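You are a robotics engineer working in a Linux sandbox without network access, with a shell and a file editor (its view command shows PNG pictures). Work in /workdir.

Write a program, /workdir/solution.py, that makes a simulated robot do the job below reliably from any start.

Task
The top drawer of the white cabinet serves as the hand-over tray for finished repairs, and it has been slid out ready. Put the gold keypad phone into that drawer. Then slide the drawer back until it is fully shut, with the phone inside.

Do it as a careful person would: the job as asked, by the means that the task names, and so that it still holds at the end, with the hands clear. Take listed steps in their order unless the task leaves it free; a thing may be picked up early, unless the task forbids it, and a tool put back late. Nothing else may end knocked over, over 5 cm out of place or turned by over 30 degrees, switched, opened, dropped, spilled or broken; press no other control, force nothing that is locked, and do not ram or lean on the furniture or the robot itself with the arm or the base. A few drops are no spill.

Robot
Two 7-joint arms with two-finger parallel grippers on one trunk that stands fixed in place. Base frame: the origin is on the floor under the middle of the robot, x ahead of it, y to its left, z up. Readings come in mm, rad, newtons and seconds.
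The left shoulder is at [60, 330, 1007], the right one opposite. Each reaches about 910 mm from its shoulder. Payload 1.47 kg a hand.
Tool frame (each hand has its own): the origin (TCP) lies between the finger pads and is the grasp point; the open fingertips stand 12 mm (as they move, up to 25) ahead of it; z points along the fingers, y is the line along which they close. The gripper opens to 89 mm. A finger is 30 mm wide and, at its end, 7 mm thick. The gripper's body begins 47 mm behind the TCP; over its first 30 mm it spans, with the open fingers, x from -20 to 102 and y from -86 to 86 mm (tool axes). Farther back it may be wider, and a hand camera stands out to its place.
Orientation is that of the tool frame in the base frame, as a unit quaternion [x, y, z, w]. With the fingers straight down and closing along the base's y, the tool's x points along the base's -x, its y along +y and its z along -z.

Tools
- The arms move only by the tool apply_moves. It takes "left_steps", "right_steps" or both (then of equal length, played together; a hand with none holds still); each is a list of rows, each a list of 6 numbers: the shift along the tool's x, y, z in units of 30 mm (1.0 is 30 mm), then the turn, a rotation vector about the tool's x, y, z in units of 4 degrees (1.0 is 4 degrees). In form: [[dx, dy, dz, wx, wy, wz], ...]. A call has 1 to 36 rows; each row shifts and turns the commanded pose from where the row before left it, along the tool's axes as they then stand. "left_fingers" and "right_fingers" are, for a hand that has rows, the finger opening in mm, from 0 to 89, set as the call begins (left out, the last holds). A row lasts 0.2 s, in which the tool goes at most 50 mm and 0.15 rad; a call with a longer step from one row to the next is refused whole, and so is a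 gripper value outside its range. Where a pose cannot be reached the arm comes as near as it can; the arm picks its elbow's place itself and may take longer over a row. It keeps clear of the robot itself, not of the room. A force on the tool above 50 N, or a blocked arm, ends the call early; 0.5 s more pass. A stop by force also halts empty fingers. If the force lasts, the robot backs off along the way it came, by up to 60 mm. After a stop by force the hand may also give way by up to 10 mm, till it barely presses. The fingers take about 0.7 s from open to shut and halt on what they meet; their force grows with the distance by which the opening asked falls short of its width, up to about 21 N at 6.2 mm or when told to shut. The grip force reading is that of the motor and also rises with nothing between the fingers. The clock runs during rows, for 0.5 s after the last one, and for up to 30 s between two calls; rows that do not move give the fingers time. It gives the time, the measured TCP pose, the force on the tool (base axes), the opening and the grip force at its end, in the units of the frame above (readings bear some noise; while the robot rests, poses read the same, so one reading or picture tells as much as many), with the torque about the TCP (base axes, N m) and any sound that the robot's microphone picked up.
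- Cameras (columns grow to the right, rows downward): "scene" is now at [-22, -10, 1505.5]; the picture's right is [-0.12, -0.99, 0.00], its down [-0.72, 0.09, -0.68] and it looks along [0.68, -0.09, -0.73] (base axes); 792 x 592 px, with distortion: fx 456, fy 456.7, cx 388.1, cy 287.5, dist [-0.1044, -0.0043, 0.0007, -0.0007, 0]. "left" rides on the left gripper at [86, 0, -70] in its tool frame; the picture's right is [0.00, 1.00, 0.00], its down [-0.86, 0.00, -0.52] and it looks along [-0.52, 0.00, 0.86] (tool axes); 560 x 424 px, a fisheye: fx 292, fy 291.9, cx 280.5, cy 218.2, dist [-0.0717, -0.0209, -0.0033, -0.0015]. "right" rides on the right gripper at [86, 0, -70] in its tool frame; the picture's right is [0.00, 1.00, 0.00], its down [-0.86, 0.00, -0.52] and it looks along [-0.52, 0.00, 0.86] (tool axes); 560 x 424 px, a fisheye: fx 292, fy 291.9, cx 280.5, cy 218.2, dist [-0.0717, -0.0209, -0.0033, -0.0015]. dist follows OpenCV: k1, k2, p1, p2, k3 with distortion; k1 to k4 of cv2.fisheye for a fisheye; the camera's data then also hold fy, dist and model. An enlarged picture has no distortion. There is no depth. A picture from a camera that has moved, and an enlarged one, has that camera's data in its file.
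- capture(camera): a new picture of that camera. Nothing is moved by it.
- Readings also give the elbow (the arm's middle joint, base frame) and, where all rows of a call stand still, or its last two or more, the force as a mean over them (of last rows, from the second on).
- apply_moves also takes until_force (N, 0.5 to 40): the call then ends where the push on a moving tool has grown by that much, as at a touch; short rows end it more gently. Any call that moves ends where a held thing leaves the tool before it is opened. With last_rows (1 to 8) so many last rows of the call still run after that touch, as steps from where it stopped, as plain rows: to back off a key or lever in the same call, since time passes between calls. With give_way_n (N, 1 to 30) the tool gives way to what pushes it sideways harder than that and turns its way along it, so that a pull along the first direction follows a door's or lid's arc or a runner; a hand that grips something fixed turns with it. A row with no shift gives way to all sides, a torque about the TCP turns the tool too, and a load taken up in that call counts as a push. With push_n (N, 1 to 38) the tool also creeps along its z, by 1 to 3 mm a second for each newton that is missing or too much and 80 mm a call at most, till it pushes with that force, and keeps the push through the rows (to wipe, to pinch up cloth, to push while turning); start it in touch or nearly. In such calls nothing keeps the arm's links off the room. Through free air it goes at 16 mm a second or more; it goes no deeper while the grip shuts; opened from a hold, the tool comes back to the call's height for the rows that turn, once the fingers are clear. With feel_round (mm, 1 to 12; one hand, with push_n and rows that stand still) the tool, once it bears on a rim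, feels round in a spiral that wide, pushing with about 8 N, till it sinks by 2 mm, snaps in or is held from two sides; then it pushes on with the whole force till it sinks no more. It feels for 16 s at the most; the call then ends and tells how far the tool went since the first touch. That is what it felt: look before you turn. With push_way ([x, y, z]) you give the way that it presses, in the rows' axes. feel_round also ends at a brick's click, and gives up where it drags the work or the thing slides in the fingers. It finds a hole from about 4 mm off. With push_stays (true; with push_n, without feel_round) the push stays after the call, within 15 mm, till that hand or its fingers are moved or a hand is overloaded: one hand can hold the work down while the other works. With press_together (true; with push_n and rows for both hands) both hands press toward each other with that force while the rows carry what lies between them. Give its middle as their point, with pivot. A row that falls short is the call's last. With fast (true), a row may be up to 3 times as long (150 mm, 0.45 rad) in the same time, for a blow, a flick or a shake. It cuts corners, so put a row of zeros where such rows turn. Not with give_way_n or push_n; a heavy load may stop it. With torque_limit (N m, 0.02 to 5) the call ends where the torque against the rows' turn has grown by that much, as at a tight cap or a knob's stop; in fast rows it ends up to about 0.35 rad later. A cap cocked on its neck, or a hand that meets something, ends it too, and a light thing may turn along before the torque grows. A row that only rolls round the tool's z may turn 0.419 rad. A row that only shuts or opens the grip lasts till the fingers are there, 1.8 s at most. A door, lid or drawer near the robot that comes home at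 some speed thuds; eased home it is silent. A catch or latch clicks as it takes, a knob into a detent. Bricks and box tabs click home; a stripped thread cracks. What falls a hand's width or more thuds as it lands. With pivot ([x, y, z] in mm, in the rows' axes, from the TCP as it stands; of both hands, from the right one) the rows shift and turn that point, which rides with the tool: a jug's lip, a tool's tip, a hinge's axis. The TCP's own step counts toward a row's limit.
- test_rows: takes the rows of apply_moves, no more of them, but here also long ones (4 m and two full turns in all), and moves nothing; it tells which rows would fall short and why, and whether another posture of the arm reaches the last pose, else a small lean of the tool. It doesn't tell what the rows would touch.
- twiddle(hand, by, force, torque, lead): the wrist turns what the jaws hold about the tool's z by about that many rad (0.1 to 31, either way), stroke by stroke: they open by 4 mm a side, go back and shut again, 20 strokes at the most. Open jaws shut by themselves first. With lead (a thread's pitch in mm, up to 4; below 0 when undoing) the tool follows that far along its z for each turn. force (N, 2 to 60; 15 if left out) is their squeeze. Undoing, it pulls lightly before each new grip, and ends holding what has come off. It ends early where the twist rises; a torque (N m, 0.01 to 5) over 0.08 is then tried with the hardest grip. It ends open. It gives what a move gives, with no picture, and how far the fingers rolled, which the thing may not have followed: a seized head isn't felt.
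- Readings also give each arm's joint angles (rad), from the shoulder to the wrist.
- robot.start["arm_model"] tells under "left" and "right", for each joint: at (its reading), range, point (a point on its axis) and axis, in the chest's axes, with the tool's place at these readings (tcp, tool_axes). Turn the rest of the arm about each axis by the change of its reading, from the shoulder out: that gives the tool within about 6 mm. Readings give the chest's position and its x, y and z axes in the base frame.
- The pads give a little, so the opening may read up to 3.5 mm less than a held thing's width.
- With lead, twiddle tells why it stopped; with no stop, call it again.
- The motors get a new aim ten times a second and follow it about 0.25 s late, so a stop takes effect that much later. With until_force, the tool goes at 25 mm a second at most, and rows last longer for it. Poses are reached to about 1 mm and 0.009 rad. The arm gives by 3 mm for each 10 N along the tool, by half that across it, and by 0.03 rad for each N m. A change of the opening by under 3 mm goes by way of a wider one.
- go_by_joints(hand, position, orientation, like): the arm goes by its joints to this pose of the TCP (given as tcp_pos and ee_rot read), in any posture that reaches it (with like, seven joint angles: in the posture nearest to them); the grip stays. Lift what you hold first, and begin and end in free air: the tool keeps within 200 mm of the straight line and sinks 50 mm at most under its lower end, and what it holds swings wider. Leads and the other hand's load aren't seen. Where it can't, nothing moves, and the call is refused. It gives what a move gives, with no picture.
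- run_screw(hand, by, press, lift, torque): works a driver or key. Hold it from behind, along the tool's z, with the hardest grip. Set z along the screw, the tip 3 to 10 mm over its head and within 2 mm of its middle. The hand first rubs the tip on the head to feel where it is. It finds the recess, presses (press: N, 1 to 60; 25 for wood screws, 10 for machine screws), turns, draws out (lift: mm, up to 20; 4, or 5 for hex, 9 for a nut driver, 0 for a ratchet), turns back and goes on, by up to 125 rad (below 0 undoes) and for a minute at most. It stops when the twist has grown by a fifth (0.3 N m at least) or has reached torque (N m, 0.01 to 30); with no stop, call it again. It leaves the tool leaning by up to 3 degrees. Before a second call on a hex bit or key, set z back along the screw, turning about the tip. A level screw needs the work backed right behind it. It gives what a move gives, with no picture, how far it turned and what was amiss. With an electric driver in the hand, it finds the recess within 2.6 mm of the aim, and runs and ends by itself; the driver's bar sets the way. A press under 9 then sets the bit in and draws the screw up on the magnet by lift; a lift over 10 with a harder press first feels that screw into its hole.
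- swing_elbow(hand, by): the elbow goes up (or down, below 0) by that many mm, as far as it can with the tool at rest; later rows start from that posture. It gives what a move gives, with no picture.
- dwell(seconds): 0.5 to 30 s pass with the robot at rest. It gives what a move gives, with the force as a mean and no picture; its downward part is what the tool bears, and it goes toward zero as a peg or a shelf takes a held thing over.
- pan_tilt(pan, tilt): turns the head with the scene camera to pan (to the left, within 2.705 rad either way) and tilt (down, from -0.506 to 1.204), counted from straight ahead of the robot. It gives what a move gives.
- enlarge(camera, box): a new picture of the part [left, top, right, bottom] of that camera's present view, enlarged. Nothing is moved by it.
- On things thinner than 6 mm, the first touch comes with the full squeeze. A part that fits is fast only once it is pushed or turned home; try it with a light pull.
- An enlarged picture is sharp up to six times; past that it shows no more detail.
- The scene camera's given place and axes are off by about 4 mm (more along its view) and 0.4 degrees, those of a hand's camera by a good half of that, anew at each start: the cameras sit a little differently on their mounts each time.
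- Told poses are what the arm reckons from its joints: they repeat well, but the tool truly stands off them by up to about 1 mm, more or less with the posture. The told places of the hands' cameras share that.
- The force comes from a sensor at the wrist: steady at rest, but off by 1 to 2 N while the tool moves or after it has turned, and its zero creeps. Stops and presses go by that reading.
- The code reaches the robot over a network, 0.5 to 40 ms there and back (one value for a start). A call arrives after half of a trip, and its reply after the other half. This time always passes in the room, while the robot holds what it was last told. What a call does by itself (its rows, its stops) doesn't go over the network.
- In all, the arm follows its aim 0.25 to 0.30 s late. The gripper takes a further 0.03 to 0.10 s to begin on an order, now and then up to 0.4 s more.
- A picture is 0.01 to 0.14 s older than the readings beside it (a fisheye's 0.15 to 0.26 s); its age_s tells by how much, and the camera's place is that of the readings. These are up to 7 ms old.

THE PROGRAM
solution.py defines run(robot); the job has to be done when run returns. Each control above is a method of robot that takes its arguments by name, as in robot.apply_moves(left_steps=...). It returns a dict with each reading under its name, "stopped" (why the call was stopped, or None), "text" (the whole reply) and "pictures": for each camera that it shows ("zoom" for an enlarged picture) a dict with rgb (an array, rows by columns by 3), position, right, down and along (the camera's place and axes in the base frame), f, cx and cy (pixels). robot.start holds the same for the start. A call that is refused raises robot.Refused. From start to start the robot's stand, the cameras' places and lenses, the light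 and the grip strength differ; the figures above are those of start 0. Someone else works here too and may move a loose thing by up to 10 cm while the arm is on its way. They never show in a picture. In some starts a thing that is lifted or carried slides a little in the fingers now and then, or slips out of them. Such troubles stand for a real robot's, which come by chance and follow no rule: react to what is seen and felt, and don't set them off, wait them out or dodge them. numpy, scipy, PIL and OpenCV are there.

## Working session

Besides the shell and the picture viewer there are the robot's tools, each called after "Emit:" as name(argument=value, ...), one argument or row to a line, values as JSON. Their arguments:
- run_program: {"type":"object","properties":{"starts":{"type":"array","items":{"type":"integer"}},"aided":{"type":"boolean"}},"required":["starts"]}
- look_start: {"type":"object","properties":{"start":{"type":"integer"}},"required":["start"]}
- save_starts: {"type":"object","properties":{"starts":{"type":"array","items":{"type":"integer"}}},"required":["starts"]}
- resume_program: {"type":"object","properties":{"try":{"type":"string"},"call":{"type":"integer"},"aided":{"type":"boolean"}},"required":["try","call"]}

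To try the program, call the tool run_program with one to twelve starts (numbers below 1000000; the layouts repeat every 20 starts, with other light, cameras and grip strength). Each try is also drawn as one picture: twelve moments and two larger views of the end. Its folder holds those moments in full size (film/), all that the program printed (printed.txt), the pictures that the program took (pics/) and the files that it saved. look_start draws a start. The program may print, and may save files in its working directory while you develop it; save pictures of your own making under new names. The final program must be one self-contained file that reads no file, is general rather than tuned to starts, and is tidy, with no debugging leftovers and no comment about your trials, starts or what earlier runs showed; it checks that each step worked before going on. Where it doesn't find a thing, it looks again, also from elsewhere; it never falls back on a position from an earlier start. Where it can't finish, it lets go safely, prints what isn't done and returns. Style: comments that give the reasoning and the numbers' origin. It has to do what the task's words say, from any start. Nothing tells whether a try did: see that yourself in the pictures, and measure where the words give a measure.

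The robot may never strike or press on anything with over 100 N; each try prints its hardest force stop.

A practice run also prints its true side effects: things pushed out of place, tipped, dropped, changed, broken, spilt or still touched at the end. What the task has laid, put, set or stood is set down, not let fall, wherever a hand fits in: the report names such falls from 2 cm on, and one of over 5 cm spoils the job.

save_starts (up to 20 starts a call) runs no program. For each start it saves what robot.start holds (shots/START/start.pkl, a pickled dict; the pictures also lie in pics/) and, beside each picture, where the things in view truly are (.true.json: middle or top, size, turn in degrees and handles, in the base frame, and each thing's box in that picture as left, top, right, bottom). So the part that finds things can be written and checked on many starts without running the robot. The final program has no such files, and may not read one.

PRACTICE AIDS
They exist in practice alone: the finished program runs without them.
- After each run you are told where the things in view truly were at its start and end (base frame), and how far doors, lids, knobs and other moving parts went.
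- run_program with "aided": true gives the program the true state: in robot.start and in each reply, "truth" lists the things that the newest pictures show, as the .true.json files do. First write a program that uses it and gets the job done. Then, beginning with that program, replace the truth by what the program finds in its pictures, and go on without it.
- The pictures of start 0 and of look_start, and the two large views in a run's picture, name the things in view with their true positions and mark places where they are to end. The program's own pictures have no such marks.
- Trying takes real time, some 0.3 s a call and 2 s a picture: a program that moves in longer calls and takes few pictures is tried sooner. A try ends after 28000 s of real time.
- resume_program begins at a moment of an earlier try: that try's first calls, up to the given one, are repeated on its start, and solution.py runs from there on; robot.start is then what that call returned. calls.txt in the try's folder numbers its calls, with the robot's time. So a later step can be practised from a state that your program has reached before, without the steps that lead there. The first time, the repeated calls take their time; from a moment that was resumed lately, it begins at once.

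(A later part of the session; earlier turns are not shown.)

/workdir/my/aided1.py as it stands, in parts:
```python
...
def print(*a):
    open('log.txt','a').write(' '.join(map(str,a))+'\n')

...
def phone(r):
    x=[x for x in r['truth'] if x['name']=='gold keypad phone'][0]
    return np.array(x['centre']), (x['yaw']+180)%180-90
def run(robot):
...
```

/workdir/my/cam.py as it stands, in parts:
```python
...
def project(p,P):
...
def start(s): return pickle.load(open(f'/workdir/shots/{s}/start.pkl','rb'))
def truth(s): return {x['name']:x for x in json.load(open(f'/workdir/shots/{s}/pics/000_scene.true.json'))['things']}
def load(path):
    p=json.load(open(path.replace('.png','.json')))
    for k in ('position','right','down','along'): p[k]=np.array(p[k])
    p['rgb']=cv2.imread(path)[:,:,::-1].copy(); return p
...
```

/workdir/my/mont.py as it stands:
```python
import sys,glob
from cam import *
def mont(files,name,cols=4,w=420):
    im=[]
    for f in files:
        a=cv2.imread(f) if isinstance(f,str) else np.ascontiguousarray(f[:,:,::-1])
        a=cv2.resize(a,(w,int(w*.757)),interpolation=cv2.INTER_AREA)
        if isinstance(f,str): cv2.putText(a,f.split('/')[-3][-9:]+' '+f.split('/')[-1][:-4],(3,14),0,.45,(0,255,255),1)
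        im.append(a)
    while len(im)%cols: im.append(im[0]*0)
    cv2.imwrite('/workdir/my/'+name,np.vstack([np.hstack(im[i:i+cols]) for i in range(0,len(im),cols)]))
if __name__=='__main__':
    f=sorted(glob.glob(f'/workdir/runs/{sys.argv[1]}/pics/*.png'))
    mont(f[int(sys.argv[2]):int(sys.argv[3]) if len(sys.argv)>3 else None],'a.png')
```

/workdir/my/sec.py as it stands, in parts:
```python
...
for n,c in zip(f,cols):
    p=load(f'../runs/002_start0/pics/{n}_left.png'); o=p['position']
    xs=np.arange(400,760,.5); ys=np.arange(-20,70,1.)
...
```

```bash
cd /workdir; python3 - <<'E'
import re,glob
for s in (2,3,4,5,6,7,8,9,10,13,15,19):
    L=open(f'runs/005_start{s}/log.txt').read().split('\n')
    o=[];last=None
    for l in L:
        if l.startswith('cap'):
            v=l.split(' ',2)[2].replace('.0','').replace(' ','')[2:-2]
            if v!=last: o.append(v)
            last=v
        if l.startswith('floor'): o.append(l[:11])
    el=[eval(m) for l in L if l.startswith('left') for m in re.findall(r'(\[[^\]]*\]) \[(?:[^,\]]*,){6}',l)]
    print(s,' '.join(o),'max elbow y',max(e[1] for e in el))
E
grep -h "stopped" runs/005_start{4,6,9,13}/log.txt | grep -v "changed by as much" | cut -c1-330; grep -h heard runs/005*/log.txt | grep -o "heard.*" | sort | uniq -c
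```

```text
2 [738,10,876],-90,90,[870,882] [738,12,876],-90,90,[870,882] [738,11,890],-89,90,[884,896] [538,-4,891],-143,90,[884,897] [537,-4,891],-143,90,[884,897] [548,-4,756],-142,90,[749,762] [548,-4,734],-143,90,[728,741] floor 730.7 [548,-4,734],-143,90,[728,740] [748,-4,734],-143,90,[728,740] max elbow y 395.7
3 [788,10,876],-90,90,[870,882] [788,11,876],-90,90,[870,882] [788,10,892],-90,90,[886,898] [586,-6,891],-143,90,[885,898] [601,-5,756],-143,90,[750,762] [602,-4,734],-143,90,[728,740] floor 729.1 [601,-4,734],-142,90,[728,740] [801,-4,734],-142,90,[728,740] max elbow y 379.8
4 [738,60,876],-90,90,[870,882] [739,59,876],-90,90,[870,882] [737,60,888],-90,90,[882,895] [707,56,876],-99,90,[870,882] max elbow y 383.9
5 [738,-40,876],-90,90,[870,882] [738,-39,876],-90,90,[870,882] [738,-39,891],-90,90,[884,897] [536,-49,886],-37,95,[875,897] [551,-47,752],-37,95,[741,763] [551,-47,738],-37,94,[728,749] [551,-47,738],-37,94,[728,748] floor 739.1 [551,-47,734],-37,90,[728,740] [751,-48,734],-37,90,[728,740] max elbow y 516.0
6 [788,10,876],-90,90,[870,882] [788,9,876],-90,90,[870,882] [788,11,876],-90,90,[870,883] [787,11,876],-90,90,[870,882] max elbow y 334.1
7 [738,60,876],-90,90,[870,882] [738,59,876],-90,90,[870,882] [737,60,890],-90,90,[883,896] [535,45,891],-143,90,[885,898] [551,46,755],-143,90,[749,762] [551,45,734],-143,90,[728,741] floor 729.0 [551,45,734],-143,90,[728,740] [751,45,734],-143,90,[728,740] max elbow y 412.1
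8 [738,10,876],-90,90,[870,882] [738,10,876],-89,90,[870,882] [739,10,890],-89,90,[884,896] [536,-4,891],-143,90,[885,898] [551,-6,755],-143,90,[749,762] [551,-5,734],-143,90,[728,740] floor 729.8 [751,-5,734],-143,90,[728,740] max elbow y 397.0
9 [788,10,876],-90,90,[870,882] [787,9,876],-91,90,[870,882] [787,9,889],-91,90,[883,895] [721,7,876],-111,90,[870,882] max elbow y 356.9
10 [738,60,876],-90,90,[870,882] [738,59,876],-90,90,[870,882] [738,60,891],-90,90,[884,897] [536,43,889],-143,93,[880,898] [551,44,751],-143,96,[739,763] [551,44,734],-143,90,[728,740] floor 734.2 [751,44,734],-143,90,[728,740]  max elbow y 441.9
13 [738,-40,876],-90,90,[870,882] [739,-40,876],-90,90,[870,882] [738,-39,892],-90,90,[886,898] [703,-40,876],-81,90,[870,882] max elbow y 465.9
15 [738,-40,876],-90,90,[870,882] [739,-40,876],-90,90,[870,882] [738,-41,890],-90,89,[883,897] [536,-48,891],-37,90,[884,897] [536,-48,891],-37,90,[884,898] [551,-48,756],-37,89,[749,762] [551,-49,734],-37,90,[728,740] floor 730.4 [751,-49,734],-37,90,[728,740] max elbow y 515.2
19 [738,10,876],-90,90,[870,882] [738,11,876],-90,90,[870,882] [739,11,892],-90,90,[885,898] [536,-3,890],-143,90,[884,897] [552,-4,756],-143,90,[750,763] [551,-5,734],-143,90,[728,740] floor 729.8 [751,-5,734],-143,90,[728,740] max elbow y 391.9
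left [534.  48. 914.] -> [625.9, 56.5, 914.1] stopped in row 7 (left hand): the held thing left the tool; the commanded pose is now the measured one 24.2 [0.3, 1.1, 0.9] [-0.07, 0.09, -0.07] 0.0 22.6 [195.0, 295.9, 1269.8] [0.152, 0.312, 0.262, 2.149, -0.311, 0.0, 0.182] []
left [584.  -2. 914.] -> [764.9, 9.7, 915.8] stopped in row 3 (left hand): the held thing left the tool; the commanded pose is now the measured one 24.0 [-0.3, 0.1, 0.7] [0.0, 0.0, 0.0] 0.0 23.0 [292.0, 263.2, 1181.0] [0.208, 0.78, 0.347, 1.349, -0.96, 0.522, 1.014] []
left [584.  -2. 913.] -> [644.0, 2.5, 913.7] stopped in row 10 (left hand): the held thing left the tool; the commanded pose is now the measured one 26.5 [0.5, 0.7, -0.2] [-0.05, 0.02, -0.04] 0.0 21.4 [232.9, 303.1, 1246.8] [0.017, 0.468, 0.469, 1.967, -0.466, 0.075, 0.176] []
right [532. -52. 913.] -> [625.7, -47.4, 912.9] stopped in row 8 (right hand): the held thing left the tool; the commanded pose is now the measured one 25.3 [-0.3, -1.7, -0.9] [0.19, -0.11, 0.08] 0.0 14.7 [203.9, -303.1, 1265.9] [0.07, 0.342, 0.323, 2.098, -0.717, 0.031, 0.559] []
      8 heard: click']
```

```bash
cd /workdir/my; cat > data.py <<'E'
from cam import *
import glob
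RUNS=['004_start0','004_start1']+[f'005_start{s}' for s in (2,3,4,5,6,7,8,9,10,13,15,19)]
def pics(run,cam=None):
    f=sorted(glob.glob(f'/workdir/runs/{run}/pics/*.png'))[3:]
    if cam=='hand': f=[x for x in f if 'scene' not in x and 'zoom' not in x]
    elif cam: f=[x for x in f if cam in x]
    return [load(x) for x in f]
def num(run): return int(run.split('start')[1])
def off(run): return np.array(truth(num(run)%20)['gold keypad phone']['centre'])-[788,10,876]
E
python3 -c "
from data import *
from mont import mont
np.set_printoptions(precision=2,suppress=True,linewidth=200)
def col(p,c,r):
    g=np.stack(np.meshgrid(np.linspace(-r,r,9),np.linspace(-r,r,9),[0]),-1).reshape(-1,3)+c
    uv=project(p,g).round().astype(int); return p['rgb'][uv[:,1],uv[:,0]].mean(0)
ims=[]
for r in RUNS:
    H=pics(r,'hand'); o=off(r); s=''
    for p in (pics(r,'scene')[0],H[3],H[5]):
        bg=col(p,o+[790,65,870],12)
        for c,rad in (([755,10,882],12),([793,-5,882],2)):
            k=np.log(col(p,o+c,rad)/bg); s+=str(np.array([k[0]-k[1],k[1]-k[2],np.exp(k[1])]))
        s+=' | '
    print(r[-2:],s)
    ims.append(H[3]['rgb'])
H=pics(RUNS[5],'hand')
mont(ims[:13]+[h['rgb'] for h in H[:3]],'a.png')
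"
```

```text
t0 [0.2  0.31 0.84][0.18 0.3  0.84] | [0.18 0.28 0.8 ][0.19 0.06 0.18] | [0.16 0.29 1.56][-0.04  0.12  0.2 ] | 
t1 [0.2  0.3  0.84][0.2  0.31 0.84] | [0.17 0.25 0.78][0.16 0.01 0.16] | [0.17 0.28 1.64][-0.07  0.06  0.25] | 
t2 [0.21 0.31 0.82][0.13 0.13 0.16] | [0.18 0.26 0.8 ][0.15 0.02 0.18] | [0.18 0.28 1.81][-0.07  0.08  0.32] | 
t3 [0.2  0.31 0.85][0.17 0.24 0.85] | [0.19 0.27 0.84][0.19 0.03 0.18] | [0.17 0.27 2.05][-0.02  0.1   0.25] | 
t4 [0.21 0.31 0.87][0.2  0.31 0.25] | [0.19 0.27 0.84][0.24 0.19 0.26] | [0.15 0.29 2.1 ][0.09 0.24 0.55] | 
t5 [0.21 0.32 0.81][0.3  0.13 0.15] | [0.17 0.26 0.81][ 0.15 -0.01  0.18] | [0.18 0.28 1.77][-0.05  0.08  0.29] | 
t6 [0.2  0.31 0.79][0.1  0.07 0.18] | [0.16 0.24 0.79][0.22 0.18 0.17] | [0.18 0.28 1.37][-0.05  0.06  0.3 ] | 
t7 [0.21 0.31 0.81][0.02 0.02 0.19] | [0.18 0.26 0.88][0.19 0.   0.19] | [0.17 0.27 1.75][-0.05  0.04  0.43] | 
t8 [0.2  0.32 0.81][0.03 0.04 0.14] | [0.18 0.25 0.8 ][ 0.09 -0.    0.18] | [0.19 0.27 1.76][-0.1   0.05  0.32] | 
t9 [0.22 0.29 0.85][-0.15 -0.12  0.18] | [0.19 0.28 0.88][0.2  0.24 0.48] | [0.18 0.29 1.54][-0.03  0.05  0.32] | 
10 [0.21 0.31 0.81][0.22 0.18 0.16] | [0.17 0.24 0.79][0.21 0.11 0.16] | [0.17 0.27 1.75][-0.04  0.04  0.36] | 
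13 [0.2  0.32 0.88][0.19 0.27 0.61] | [0.17 0.25 0.76][0.23 0.18 0.27] | [0.16 0.28 1.73][-0.01  0.07  0.49] | 
15 [0.21 0.32 0.8 ][0.21 0.19 0.18] | [0.18 0.26 0.78][0.2  0.16 0.23] | [0.19 0.3  1.3 ][-0.05  0.07  0.18] | 
19 [0.19 0.32 0.82][0.2  0.38 0.19] | [0.15 0.23 0.77][0.11 0.06 0.18] | [0.18 0.3  1.19][-0.05  0.12  0.32] | 
```

View /workdir/my/a.png

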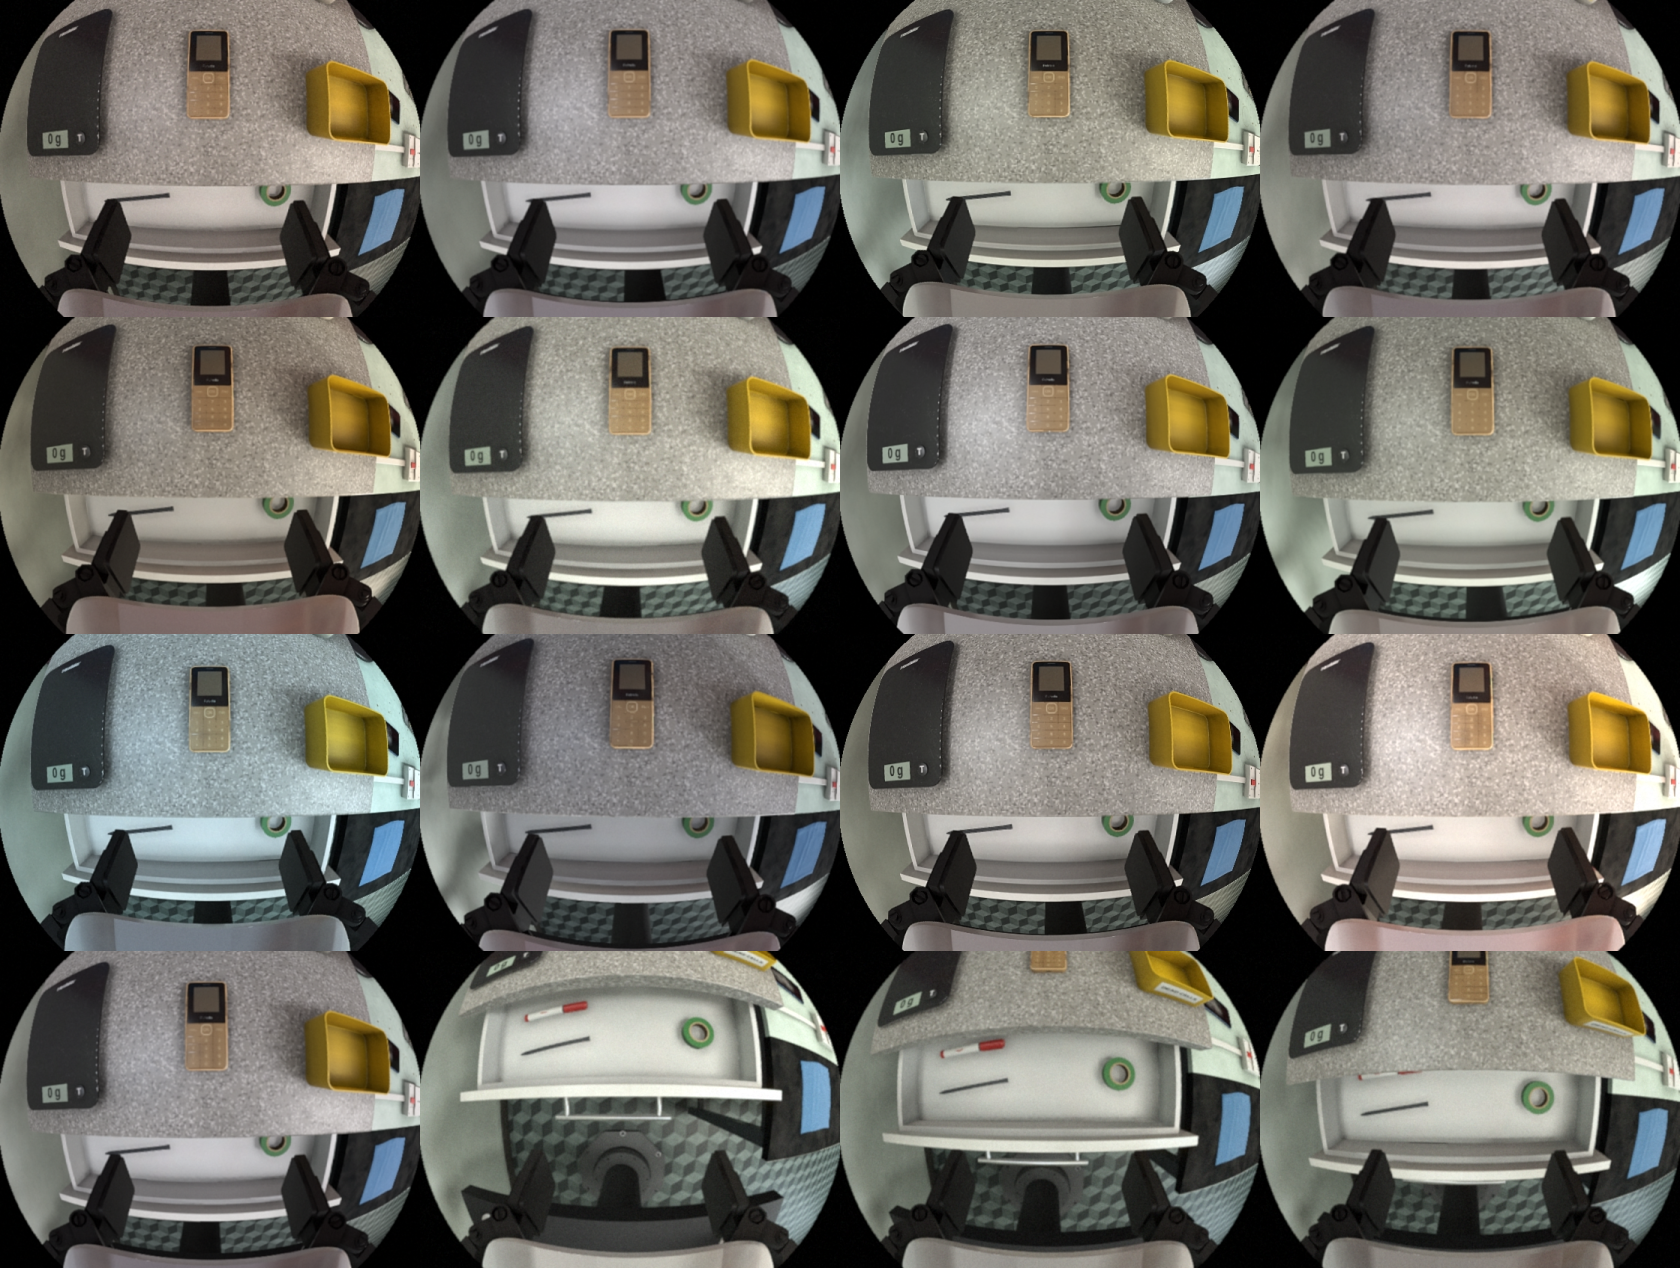

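```bash
mkdir -p /workdir/src; cd /workdir/src; cat > p1_head.py <<'E'
"""Put the gold keypad phone into the open top drawer, then shut the drawer.

The scene camera finds the phone roughly.  A hand camera then passes over the
drawer and the worktop and measures both by triangulation.  The phone is gripped
by its long sides, so that no key is pressed, lowered slantwise through the
narrow opening and set down by touch.  Last, the shut fingers ease the drawer home.

Lengths are in mm, angles in degrees, forces in N and places in the base frame.
"""

import itertools
from dataclasses import dataclass

import cv2
import numpy as np
from scipy import ndimage
from scipy.spatial.transform import Rotation

# Sizes of the phone and of the cabinet's parts, as measured on them.  Where any
# of them is, and how high, is always taken from pictures and from touch.
PHONE_LENGTH, PHONE_WIDTH, PHONE_THICK = 113.0, 48.0, 12.0
PANEL_THICK = 18.0       # the drawer's front panel
WALL_THICK = 12.0        # the box's own front wall, right behind the panel ...
WALL_DROP = 25.0         # ... whose top is this far under the panel's top
FLOOR_DROP = 99.0        # from the panel's top down to the drawer's floor
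SIDE_INSET = 42.0        # from an end of the panel to the inside of the side wall
WORKTOP_THICK = 40.0
OVERHANG = 30.0          # of the worktop, over the face of a shut drawer
NEIGHBOUR_HEIGHT = 65.0  # the tallest thing that stands near the phone is a 60 mm tub

CAMERA_IN_TOOL = np.array([86.0, 0.0, -70.0])
UP = np.array([0.0, 0.0, 1.0])


class Trouble(Exception):
    """A step did not work and cannot be put right."""


# ---------------------------------------------------------------- geometry

def sind(angle):
    return np.sin(np.radians(angle))


def cosd(angle):
    return np.cos(np.radians(angle))


def level_axes(yaw):
    """Rows: the level direction of that yaw, and the one to its left."""
    return np.array([[cosd(yaw), sind(yaw)], [-sind(yaw), cosd(yaw)]])


def at_height(xy, z):
    xy = np.asarray(xy, float)
    return np.concatenate([xy, np.full(xy.shape[:-1] + (1,), z)], axis=-1)


def attitude(yaw, tilt):
    """Tool axes with the fingers tilted from straight down toward yaw.

    They close along a level line, and the camera rides on top, where no tilt
    can bring it down on the worktop.
    """
    x = np.array([cosd(tilt) * cosd(yaw), cosd(tilt) * sind(yaw), sind(tilt)])
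    z = np.array([sind(tilt) * cosd(yaw), sind(tilt) * sind(yaw), -cosd(tilt)])
    return np.column_stack([x, np.cross(z, x), z])


def tip_ahead(gap):
    """From the TCP to the fingertips: they swing on 55 mm links, 12 open and 25 shut."""
    return np.sqrt(55.0 ** 2 - (gap / 2 - 9.0) ** 2) - 30.0


def tip_corner(gap, tilt):
    """How far ahead of and under the TCP the low corner of a 30 mm wide fingertip is."""
    ahead = tip_ahead(gap)
    return ahead * sind(tilt) - 15 * cosd(tilt), ahead * cosd(tilt) + 15 * sind(tilt)


def box(xs, ys, zs):
    return np.array(list(itertools.product(xs, ys, zs)), float)


def wireframe(corners, step=4.0):
    """Points along the lines between all corners of a convex part."""
    return np.vstack([np.linspace(a, b, int(np.linalg.norm(a - b) / step) + 2)
                      for a, b in itertools.combinations(corners, 2)])


def gripper_parts(gap):
    """Body, fingers and finger links in the tool frame, measured on their silhouettes."""
    parts = [np.vstack([box((-20, 29), (-50, 50), [-48]), box((-37, 37), (-22, 22), [-150]),
                        box((-22, 22), (-44, 44), [-150])])]
    half, tip = gap / 2, tip_ahead(gap)
    knuckle = (np.interp(gap, (0, 46, 58, 89), (52, 72, 77, 86)),
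               np.interp(gap, (0, 46, 58, 89), (-40, -50, -55, -72)))
    for side in (-1, 1):
        parts.append(box((-15, 15), (side * half, side * (half + 7)), (tip, tip - 40)))
        parts.append(box((-9, 9), (side * half, side * (half + 14)), (tip - 9, tip - 40)))
        parts.append(np.array([(x, side * y, z) for x in (-7, 7)
                               for y, z in ((half + 14, tip - 40), knuckle, (50, -80), (20, -48))]))
    return parts


def hand_outline(gap):
    """Points all over the hand, with what is mounted on it, in the tool frame."""
    camera = np.array([(x, y, z) for x, z in ((75, -79), (95, -67), (107, -87), (87, -98))
                       for y in (-12, 12)])
    boom = np.array([(38, 0, -123), (82, 0, -88)])
    back_box = box((-55, -31), (-19, 19), (-82, -118))
    plug = box((-10, 10), (37, 53), (-155, -185))
    wrist = [np.array([(40 * cosd(a), 40 * sind(a), z) for z in (-150, -280)])
             for a in range(0, 360, 20)]
    parts = gripper_parts(gap) + [camera, boom, back_box, plug] + wrist
    return np.vstack([wireframe(part) for part in parts])


E
cat > p2_vision.py <<'E'
# ---------------------------------------------------------------- pictures

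def project(picture, points):
    """Pixel places of points, by OpenCV's lens models; far outside for points out of sight."""
    axes = np.array([picture["right"], picture["down"], picture["along"]], float)
    x, y, z = np.moveaxis((points - picture["position"]) @ axes.T, -1, 0)
    k = picture.get("dist")
    radius = np.hypot(x, y) + 1e-9
    angle = np.arctan2(radius, z)
    # Both lens polynomials fold back into the picture beyond the field of view.
    if picture.get("model") == "fisheye":
        hidden = angle > 1.35
        bent = angle * np.polyval([k[3], k[2], k[1], k[0], 1.0], angle ** 2)
        x, y = x / radius * bent, y / radius * bent
    else:
        hidden = angle > 1.0
        x, y = x / np.maximum(z, 1.0), y / np.maximum(z, 1.0)
        if k is not None:
            r2 = x * x + y * y
            gain = np.polyval([k[4], k[1], k[0], 1.0], r2)
            x, y = (x * gain + 2 * k[2] * x * y + k[3] * (r2 + 2 * x * x),
                    y * gain + 2 * k[3] * x * y + k[2] * (r2 + 2 * y * y))
    pixels = np.stack([x * picture["f"] + picture["cx"],
                       y * picture.get("fy", picture["f"]) + picture["cy"]], axis=-1)
    pixels[hidden] = -1e4
    return pixels.astype(np.float32)


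def usable_pixels(picture, parts):
    """Mask of a hand camera's pixels that show the room, not the black rim or these parts."""
    mask = np.zeros(picture["rgb"].shape[:2], np.uint8)
    cv2.circle(mask, (round(picture["cx"]), round(picture["cy"])),
               round(0.475 * mask.shape[1]), 1, -1)
    for part in parts:
        pixels = project(picture, wireframe(part))
        pixels = pixels[pixels[:, 0] > -1e3]
        if len(pixels) > 2:
            cv2.fillConvexPoly(mask, cv2.convexHull(pixels.astype(np.int32)), 0)
    # The camera's play on its mount shifts the nearby fingers by about 10 pixels.
    return cv2.erode(mask, np.ones((21, 21), np.uint8))


class Grid:
    """A level raster of 1 mm cells: rows go along yaw (u), columns to its left (v)."""

    def __init__(self, origin, yaw, u_range, v_range):
        self.origin, self.axes = np.asarray(origin, float)[:2], level_axes(yaw)
        self.u, self.v = np.arange(*u_range, 1.0), np.arange(*v_range, 1.0)
        self.xy = self.origin + np.stack(np.meshgrid(self.u, self.v, indexing="ij"), -1) @ self.axes

    def view(self, picture, z):
        """The picture as laid on this raster at height z, and which cells it shows."""
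        pixels = project(picture, at_height(self.xy, z))
        usable = picture.get("usable", np.ones(picture["rgb"].shape[:2], np.uint8))
        rgb = cv2.remap(picture["rgb"].astype(np.float32), pixels, None, cv2.INTER_LINEAR)
        return rgb, cv2.remap(usable, pixels, None, cv2.INTER_NEAREST) > 0

    def sample(self, field, xy, outside=np.nan):
        cells = (xy - self.origin) @ self.axes.T - (self.u[0], self.v[0])
        return ndimage.map_coordinates(field, np.moveaxis(cells, -1, 0), order=1, cval=outside)


def square(centre, half):
    return Grid(centre, 0.0, (-half, half), (-half, half))


def blur(image, sigma):
    return cv2.GaussianBlur(np.asarray(image, np.float32), (0, 0), sigma)


def opened(mask, size):
    disc = cv2.getStructuringElement(cv2.MORPH_ELLIPSE, (size, size))
    return cv2.morphologyEx(mask.astype(np.uint8), cv2.MORPH_OPEN, disc) > 0


def tints(rgb, seen):
    """log(R/G), log(G/B) and brightness, each relative to the background.

    The worktop and the drawer are grey or white and fill most of every view, so
    the median of the brighter half takes out the light's and the camera's cast.
    """
    logs = np.log(rgb + 4.0)
    red, yellow, grey = logs[..., 0] - logs[..., 1], logs[..., 1] - logs[..., 2], rgb.mean(-1)
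    ground = seen & (grey >= np.median(grey[seen]))
    return (red - np.median(red[ground]), yellow - np.median(yellow[ground]),
            grey / max(np.median(grey[ground]), 1.0))


def is_gold(red, yellow, light):
    """The phone's shell is near (0.18, 0.28); yellow plastic has far less blue than that."""
    return ((red > 0.08) & (red < 0.36) & (yellow > 0.12) & (yellow < 0.55)
            & (yellow > 0.7 * red) & (light > 0.2))


def rectangle_depth(xy, centre, yaw, length, width):
    """How far inside a rectangle these places lie; below 0 outside."""
    local = np.abs((xy - centre) @ level_axes(yaw).T)
    return np.minimum(length / 2 - local[..., 0], width / 2 - local[..., 1])


def peak(values, places):
    """The place of the largest value, refined by a parabola through its neighbours."""
    i = int(np.clip(np.argmax(values), 1, len(values) - 2))
    a, b, c = values[i - 1:i + 2]
    shift = np.clip((a - c) / (2 * min(a - 2 * b + c, -1e-9)), -1, 1)
    return places[i] + shift * (places[1] - places[0])


# ---------------------------------------------------------------- the phone

@dataclass
class Phone:
    xy: np.ndarray
    yaw: float        # from the keypad toward the screen
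    base: float       # height of what it lies on
    score: float = 0.0


def gold_spots(picture, base, centre, half):
    """Places of gold patches of about a keypad's size (48 by 60 mm), the largest first."""
    grid = square(centre, half)
    rgb, seen = grid.view(picture, base + PHONE_THICK)
    if seen.sum() < 5000:
        return []
    gold = opened(is_gold(*tints(blur(rgb, 1.5), seen)) & seen, 11)
    count, labels, stats, _ = cv2.connectedComponentsWithStats(gold.astype(np.uint8))
    areas = stats[:, cv2.CC_STAT_AREA]
    return [grid.xy[labels == i] for i in sorted(range(1, count), key=lambda i: -areas[i])
            if 900 < areas[i] < 10000]


def outline_step(grid, body, middle, outward, span):
    """How far outward of a supposed edge the phone really ends, and how sharply."""
    offsets = np.arange(-9.0, 9.1, 0.5)
    along = np.linspace(-span / 2, span / 2, 21)[:, None] * (-outward[1], outward[0])
    strip = grid.sample(body, middle + along + offsets[:, None, None] * outward)
    falls = np.ma.masked_invalid(-np.gradient(strip, 0.5, axis=0))
    fall = ndimage.gaussian_filter1d(falls.mean(axis=1).filled(0.0), 1.5)
    return peak(fall, offsets), fall.max()


def fit_phone(picture, base, spot):
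    """Fit the phone's outline round a gold patch; gives it with its apparent scale, or None."""
    grid = square(spot.mean(axis=0), 135)
    rgb, seen = grid.view(picture, base + PHONE_THICK)
    red, yellow, light = tints(blur(rgb, 0.7), seen)
    # The phone is gold or, round its screen, darker than any shadow on the worktop.
    body = np.maximum(np.clip((red + yellow - 0.12) / 0.22, 0, 1), np.clip((0.36 - light) / 0.12, 0, 1))
    body[~seen] = np.nan

    # The patch is the keypad or the whole back, so one of its four sides is an end.
    middle, sides, angle = cv2.minAreaRect(spot.astype(np.float32))
    guesses = []
    for quarter in range(4):
        yaw, width = angle + 90 * quarter, sides[1 - quarter % 2]
        length = width * PHONE_LENGTH / PHONE_WIDTH
        centre = middle + level_axes(yaw)[0] * (length - sides[quarter % 2]) / 2
        guesses.append((centre, yaw, length, width))

    def contrast(rectangle):
        depth = rectangle_depth(grid.xy, *rectangle)
        inside, ring = seen & (depth > 1), seen & (depth < -2) & (depth > -9)
        if inside.sum() < 0.75 * (depth > 1).sum() or not ring.any():
            return -1.0
        return body[inside].mean() - body[ring].mean()

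    centre, yaw, length, width = max(guesses, key=contrast)
    for _ in range(4):
        u, v = level_axes(yaw)
        ends = [outline_step(grid, body, centre + s * u * length / 2, s * u, 0.6 * width)
                for s in (1, -1)]
        flanks = [outline_step(grid, body, centre + s * v * width / 2 + e * u * length / 4,
                               s * v, 0.35 * length) for e in (1, -1) for s in (1, -1)]
        # Each edge ties shift, size and turn together.  One that is hidden, or lies
        # against something dark, has no weight, and the known proportions stand in.
        ties = [(s, 0, 0.5, 0, 0) for s in (1, -1)]
        ties += [(0, s, 0, 0.5, s * e * length / 4) for e in (1, -1) for s in (1, -1)]
        moves, sharpness = np.array(ends + flanks).T
        weights = np.append(sharpness > 0.4 * np.median(sharpness), 0.05)
        ratio = PHONE_LENGTH / PHONE_WIDTH
        ties.append((0, 0, 1, -ratio, 0))
        moves = np.append(moves, ratio * width - length)
        change = np.linalg.lstsq(np.array(ties) * weights[:, None], moves * weights, rcond=None)[0]
        centre = centre + change[0] * u + change[1] * v
        length, width, yaw = length + change[2], width + change[3], yaw + np.degrees(change[4])
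    score = contrast((centre, yaw, length, width))

    # Seen at a slant, the side that faces the camera adds to the outline.
    size, axes = np.array([length, width]), level_axes(yaw)
    toward = (picture["position"][:2] - centre) @ axes.T
    extra = np.maximum(np.abs(toward) - size / 2, 0) * PHONE_THICK / (picture["position"][2] - base)
    centre = centre - (np.sign(toward) * extra / 2) @ axes
    scales = (size - extra) / (PHONE_LENGTH, PHONE_WIDTH)
    if score < 0.55 or abs(scales[0] - scales[1]) > 0.13:
        return None
    return Phone(centre, yaw, base, score), (size - extra).sum() / (PHONE_LENGTH + PHONE_WIDTH)


def find_phone(picture, base, centre, half):
    """The phone, lying on a surface of known height within half of centre, or None."""
    fits = [fit_phone(picture, base, spot) for spot in gold_spots(picture, base, centre, half)[:4]]
    phones = [phone for phone, scale in filter(None, fits) if abs(scale - 1) < 0.1]
    return max(phones, key=lambda phone: phone.score, default=None)


def find_phone_at_any_height(picture, guess):
    """The phone within the arms' reach, with its height told by how large it looks."""
    camera, phones = picture["position"], []
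    for spot in gold_spots(picture, guess, (600.0, 0.0), 600):
        fit = fit_phone(picture, guess, spot)
        if fit and 0.65 < fit[1] < 1.4:
            top = camera + (at_height(fit[0].xy, guess + PHONE_THICK) - camera) / fit[1]
            phones.append(Phone(top[:2], fit[0].yaw, top[2] - PHONE_THICK, fit[0].score))
    return max(phones, key=lambda phone: phone.score, default=None)


# ---------------------------------------------------------------- the cabinet

@dataclass
class Cabinet:
    """Measures in the cabinet's own axes: u the way the drawer shuts, v to the left."""
    yaw: float
    top: float        # height of the worktop
    edge: float       # u of the worktop's front edge
    face: float       # u of the outer face of the drawer's front panel
    rim: float        # height of that panel's top
    right: float      # v of the panel's ends
    left: float

    def place(self, u, v, z):
        return at_height(np.array([u, v]) @ level_axes(self.yaw), z)

    def local(self, points):
        return np.asarray(points)[..., :2] @ level_axes(self.yaw).T

    @property
    def floor(self):
        return self.rim - FLOOR_DROP


def speckle(grid, picture, z):
    """The fine pattern of a view, clipped so that a few strong edges do not outweigh it."""
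    rgb, seen = grid.view(picture, z)
    grey = np.log(rgb.mean(-1) + 20.0)
    return np.clip(blur(grey, 1.0) - blur(grey, 4.0), -0.04, 0.04) * (blur(seen, 4.0) > 0.98)


def likeness(a, b):
    both = (a != 0) & (b != 0)
    return float(a[both] @ b[both] / (np.linalg.norm(a[both]) * np.linalg.norm(b[both]) + 1e-9))


def worktop_height(first, second, phone):
    """The height at which the stone's speckle round the phone agrees in two views, or None."""
    grid = square(phone.xy, 120)
    heights = np.arange(phone.base - 60, phone.base + 60, 2.0)
    agreement = np.array([likeness(speckle(grid, first, z), speckle(grid, second, z))
                          for z in heights])
    return peak(agreement, heights) if agreement.max() > 0.3 else None


def row_medians(values, seen):
    rows = np.ma.median(np.ma.masked_array(values, ~seen), axis=1).filled(np.nan)
    return np.where(seen.sum(axis=1) > 60, rows, np.nan)


def brightening(grid, picture, z):
    """Steps of brightness along u; only edges that run right across the raster count."""
    rgb, seen = grid.view(picture, z)
    return np.nan_to_num(ndimage.gaussian_filter1d(row_medians(rgb.mean(-1), seen), 1.2, order=1))


def cabinet_yaw(picture, z):
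    """The direction across which the cabinet's long level edges look sharpest."""
    def sharpness(yaw):
        return np.sum(brightening(Grid(picture["position"], yaw, (-150, 150), (-180, 180)),
                                  picture, z) ** 2)

    rough = max(np.arange(-30.0, 31.0, 2.0), key=sharpness)
    yaws = rough + np.arange(-2.0, 2.1, 0.5)
    return peak([sharpness(yaw) for yaw in yaws], yaws)


def worktop_edge(grid, picture, top):
    """u where the smooth drawer gives way to speckled stone, seen from over the stone."""
    rgb, seen = grid.view(picture, top)
    grey = blur(np.log(rgb.mean(-1) + 20.0), 0.8)
    rough = row_medians(np.abs(grey - np.roll(grey, 4, axis=1)), seen)
    rise = np.convolve(rough, np.repeat([1.0, -1.0], 20), "same") / 20
    behind_camera = grid.u < picture["position"][:2] @ grid.axes[0]
    rise = np.nan_to_num(rise) * behind_camera
    if rise.max() < 0.008:
        return None
    near = np.abs(grid.u - grid.u[np.argmax(rise)]) < 6
    return peak(np.abs(brightening(grid, picture, top)) * near, grid.u)


def panel_edge(grid, pictures, top, edge):
    """(u, z) of the outer top edge of the front panel, triangulated, or None.

    From above, the panel's top is a bright strip with the dark room floor before it.
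    """
    level = top - WORKTOP_THICK
    us, zs = np.meshgrid(np.arange(grid.u[0], edge - 60, 0.5), np.arange(top - 90, top - 15, 1.0))
    votes, views = np.zeros(us.shape), []
    for picture in pictures:
        steps = brightening(grid, picture, level)
        eye_u, eye_z = picture["position"][:2] @ grid.axes[0], picture["position"][2]
        outer, inner = (eye_u + (us + d - eye_u) * (eye_z - level) / (eye_z - zs)
                        for d in (0, PANEL_THICK))
        votes += np.sqrt(np.maximum(np.interp(outer, grid.u, steps), 0))
        votes += np.sqrt(np.maximum(np.interp(inner, grid.u, -steps), 0))
        views.append((steps, outer, eye_u, eye_z))
    ties, seen_at = [], []
    for steps, outer, eye_u, eye_z in views:
        steps = steps * (np.abs(grid.u - outer.flat[np.argmax(votes)]) < 4)
        if steps.max() > 6:
            u = peak(steps, grid.u)
            ties.append((1.0, (u - eye_u) / (eye_z - level)))
            seen_at.append(u)
    if len(ties) < 3:
        return None
    found = np.linalg.lstsq(np.array(ties), np.array(seen_at), rcond=None)[0]
    if np.abs(np.array(ties) @ found - seen_at).max() > 2.0:
        return None
    return found[0], level + found[1]


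def panel_ends(picture, yaw, face, rim):
    """v of the panel's right and left end: as far as its top outshines what lies before it."""
    eye_v = picture["position"][:2] @ level_axes(yaw)[1]
    grid = Grid((0, 0), yaw, (face - 10, face + 13.5), (eye_v - 500, eye_v + 500))
    rgb, seen = grid.view(picture, rim)
    grey = blur(rgb.mean(-1), 1.0)
    before, strip = grey[:6].min(axis=0), grey[-8:].mean(axis=0)
    middle = len(strip) // 2
    bright = (strip > 1.08 * before) & (strip > 0.6 * strip[middle]) & seen.all(axis=0)
    runs, _ = ndimage.label(ndimage.binary_closing(bright, np.ones(15)))
    run = grid.v[runs == runs[middle]]
    return (run[0], run[-1]) if runs[middle] and len(run) > 300 else None


def measure_cabinet(pictures, top):
    """The cabinet from a row of views that ends over the worktop, or None."""
    yaw = cabinet_yaw(pictures[-3], top - WORKTOP_THICK)
    eyes = np.array([picture["position"][:2] for picture in pictures]) @ level_axes(yaw).T
    grid = Grid((0, 0), yaw, (eyes[0, 0] - 200, eyes[-1, 0] + 60), eyes[:, 1].mean() + (-220, 220))
    edge = worktop_edge(grid, pictures[-1], top)
    panel = edge and panel_edge(grid, pictures, top, edge)
    if not panel:
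        return None
    # The outer face is hidden, and the strip stands out best, from just behind the panel.
    above = pictures[int(np.argmin(np.abs(eyes[:, 0] - panel[0] - 40)))]
    ends = panel_ends(above, yaw, *panel)
    return ends and Cabinet(yaw, top, edge, *panel, *ends)


class FreeSpace:
    """Distance to the nearest thing on a level surface; below 0 within a thing."""

    def __init__(self, grid, taken):
        self.grid = grid
        self.distance = ndimage.distance_transform_edt(~taken) - ndimage.distance_transform_edt(taken)
        if not taken.any():
            self.distance[:] = 1000.0

    def clearance(self, xy, outside):
        return self.grid.sample(self.distance, np.atleast_2d(xy), outside).min()


def drawer_space(pictures, cabinet):
    """Free floor in the drawer: seen bare in some view, and seen covered in none."""
    # The raster keeps 10 mm off the walls, whose shading would pass for things.
    grid = Grid((0, 0), cabinet.yaw, (cabinet.face + PANEL_THICK + WALL_THICK + 10, cabinet.edge + 35),
                (cabinet.right + SIDE_INSET + 10, cabinet.left - SIDE_INSET - 10))
    known, taken = np.zeros((2,) + grid.xy.shape[:2], bool)
    for picture in pictures:
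        rgb, seen = grid.view(picture, cabinet.floor + 5)
        eye_u, eye_z = cabinet.local(picture["position"])[0], picture["position"][2]

        def sight_line(z):
            return (eye_u + (grid.u - eye_u) * (eye_z - z) / (eye_z - cabinet.floor - 5))[:, None]

        seen &= sight_line(cabinet.rim) > cabinet.face + PANEL_THICK + 6
        seen &= np.maximum(sight_line(cabinet.top),
                           sight_line(cabinet.top - WORKTOP_THICK)) < cabinet.edge - 6
        if seen.sum() < 3000:
            continue
        red, yellow, light = tints(blur(rgb, 1.2), seen)
        # Shadows are soft; even a white thing has edges that stand out from its surroundings.
        surroundings = blur(light * seen, 5.0) / np.maximum(blur(seen, 5.0), 1e-3)
        thing = (np.hypot(red, yellow) > 0.15) | (light < 0.35) | (light < 0.92 * surroundings)
        taken |= opened(thing & seen, 3)
        known |= seen
    return FreeSpace(grid, taken | ~known)


def worktop_space(picture, phone, cabinet):
    """Free worktop round the phone: whatever is coloured or dark stands on it."""
    grid = square(phone.xy, 230)
    rgb, seen = grid.view(picture, cabinet.top)
    red, yellow, light = tints(blur(rgb, 1.5), seen)
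    # On the worktop's level the phone's top looks shifted away from the camera.
    eye = picture["position"]
    on_top = eye[:2] + (grid.xy - eye[:2]) * (1 - PHONE_THICK / (eye[2] - cabinet.top))
    itself = np.maximum(*(rectangle_depth(xy, phone.xy, phone.yaw, PHONE_LENGTH, PHONE_WIDTH)
                          for xy in (grid.xy, on_top))) > -4
    thing = (np.hypot(red, yellow) > 0.25) | (light < 0.42)
    on_worktop = cabinet.local(grid.xy)[..., 0] > cabinet.edge + 5
    return FreeSpace(grid, opened(thing & seen & on_worktop & ~itself, 9))


E
cat p1_head.py p2_vision.py > ../my/vis.py; cd ../my; cat > t1.py <<'E'
import time
from data import *
import vis as V
np.set_printoptions(precision=1,suppress=True,linewidth=200)
for s in range(20):
    p=start(s)['pictures']['scene']; c=np.array(truth(s)['gold keypad phone']['centre']); o=''
    for g in (800,900):
        t=time.time(); ph=V.find_phone_at_any_height(p,g)
        fits=[V.fit_phone(p,g,x) for x in V.gold_spots(p,g,(600,0),600)]
        o+=f" | {len(fits)} {[round(float(f[0].score),2) for f in fits if f]} "+(f"{np.r_[ph.xy,ph.base+6]-c} {(ph.yaw+180)%360-180:.1f}" if ph else 'None')
    print(s,o)
E
python3 t1.py
```

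```text
0  | 1 [0.79] [ 42.5   2.9 -26. ] -0.2 | 1 [0.79] [ 52.7   3.2 -32.9] -0.2
1  | 1 [0.8] [ 37.2  -1.9 -21.1] 0.5 | 1 [0.81] [ 49.4  -1.1 -29.9] 0.3
2  | 1 [0.79] [ 39.9   0.  -34.5] 0.1 | 1 [0.79] [ 50.5   0.3 -42.3] 0.1
3  | 1 [0.75] [ 50.6  -3.  -33.9] 0.0 | 1 [0.78] [ 60.5  -3.  -40.6] 0.0
4  | 1 [0.77] [ 23.    5.  -24.9] 0.2 | 1 [0.78] [ 36.5   6.  -35.1] -0.1
5  | 1 [0.79] [ 23.9   0.  -23.4] -0.4 | 1 [0.8] [ 34.7  -0.6 -31.5] -0.3
6  | 1 [0.77] [ 45.5  -6.3 -37.4] -0.0 | 1 [0.78] [ 57.1  -6.4 -45.6] -0.4
7  | 1 [0.8] [ 38.3  -1.3 -38. ] -0.3 | 1 [0.8] [ 49.8  -0.9 -46.6] -0.3
8  | 1 [0.8] [ 30.6   2.3 -34.9] 0.2 | 1 [0.8] [ 39.8   2.5 -41.8] 0.2
9  | 1 [0.75] [ 21.2  -1.7 -21.4] 0.5 | 1 [0.76] [ 35.5  -1.6 -31.2] 0.4
10  | 1 [0.79] [ 25.1   5.4 -27.3] 0.4 | 1 [0.81] [ 36.2   5.8 -35.1] 0.4
11  | 1 [0.8] [ 19.1   2.7 -17.2] -0.1 | 1 [0.81] [ 29.6   2.9 -24.8] -0.1
12  | 1 [0.6] [ 139.1   16.5 -126.7] -1.9 | 3 [0.6] None
13  | 1 [0.74] [ 35.6   3.7 -30.3] -0.2 | 1 [0.76] [ 45.1   3.2 -37.4] -0.2
14  | 1 [0.8] [ 21.8   0.7 -16.3] 0.7 | 1 [0.81] [ 33.1   1.5 -24.7] 0.6
15  | 1 [0.78] [ 30.8  -3.9 -27. ] -0.5 | 1 [0.8] [ 40.8  -4.5 -34.3] -0.5
16  | 1 [0.78] [ 33.8   6.2 -18.6] 0.2 | 2 [0.79] [ 43.5   6.9 -25.6] 0.3
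17  | 1 [0.79] [ 25.3   2.5 -21.5] -0.3 | 1 [0.81] [ 36.4   2.5 -29.4] -0.4
18  | 1 [0.79] [ 21.8   3.  -27. ] 0.2 | 1 [0.8] [ 33.1   3.  -35.3] 0.1
19  | 1 [0.8] [ 30.1  -6.4 -24.9] -0.1 | 1 [0.81] [ 40.8  -6.7 -32.8] 0.0
```

```bash
cd /workdir/my; cat >> data.py <<'E'
def prep(V,p,gap=89):
    # tool pose from the camera's told pose
    s,c=0.518,0.8554
    x=-c*p['down']-s*p['along']; z=-s*p['down']+c*p['along']; R=np.column_stack([x,p['right'],z])
    t=p['position']-R@V.CAMERA_IN_TOOL
    p['usable']=V.usable_pixels(p,[q@R.T+t for q in V.gripper_parts(gap)]); p['tool']=(t,R); return p
E
cat > t2.py <<'E'
import time
from data import *
import vis as V
from mont import mont
np.set_printoptions(precision=1,suppress=True,linewidth=200)
ims=[]
for r in RUNS:
    H=pics(r,'hand'); o=off(r); c=o+[788,10,876]
    for i,h in enumerate(H): prep(V,h,89 if i<4 else 66)
    t=time.time()
    top=V.worktop_height(H[2],H[3],V.Phone(c[:2],0,850))
    cab=V.measure_cabinet(H[:4],top)
    s=f'{r[-2:]} '+(str(np.array([cab.yaw,cab.top-870,cab.place(cab.edge,o[1],0)[0]-650-o[0],cab.place(cab.face,o[1],0)[0]-480-o[0],cab.rim-827,cab.place(cab.face,cab.right,0)[1]-o[1],cab.place(cab.face,cab.left,0)[1]-o[1]])) if cab else 'None')
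    for h in H[3:6]:
        ph=V.find_phone(h,top,c[:2],250)
        f=V.fit_phone(h,top,V.gold_spots(h,top,c[:2],250)[0])
        s+=f' | {ph.xy-c[:2]} {(ph.yaw+180)%360-180:.1f} {ph.score:.2f} {f[1]:.3f}' if ph else ' | None'
    print(s,round(time.time()-t,1))
    a=V.drawer_space(H[:3],cab); b=V.worktop_space(H[3],ph,cab)
    im=np.zeros((400,520),np.uint8); d=np.clip(a.distance*3+(a.distance>0)*80,0,255)[::-1,::-1]; im[235:235+d.shape[0],:d.shape[1]]=d[:,:520]
    im[:230,:230]=np.clip(b.distance*3+(b.distance>0)*80,0,255)[::-2,::-2]
    im=np.dstack([im]*3); im[:212,235:515]=(H[5]['rgb']*(H[5]['usable'][...,None]*.6+.4))[::2,::2]
    ims.append(im)
mont(ims,'a.png',5,330)
E
python3 t2.py
```

```text
Traceback (most recent call last):
  File "/workdir/my/t2.py", line 12, in <module>
    cab=V.measure_cabinet(H[:4],top)
  File "/workdir/my/vis.py", line 463, in measure_cabinet
    yaw = cabinet_yaw(pictures[-3], top - WORKTOP_THICK)
                                    ~~~~^~~~~~~~~~~~~~~
TypeError: unsupported operand type(s) for -: 'NoneType' and 'float'
```

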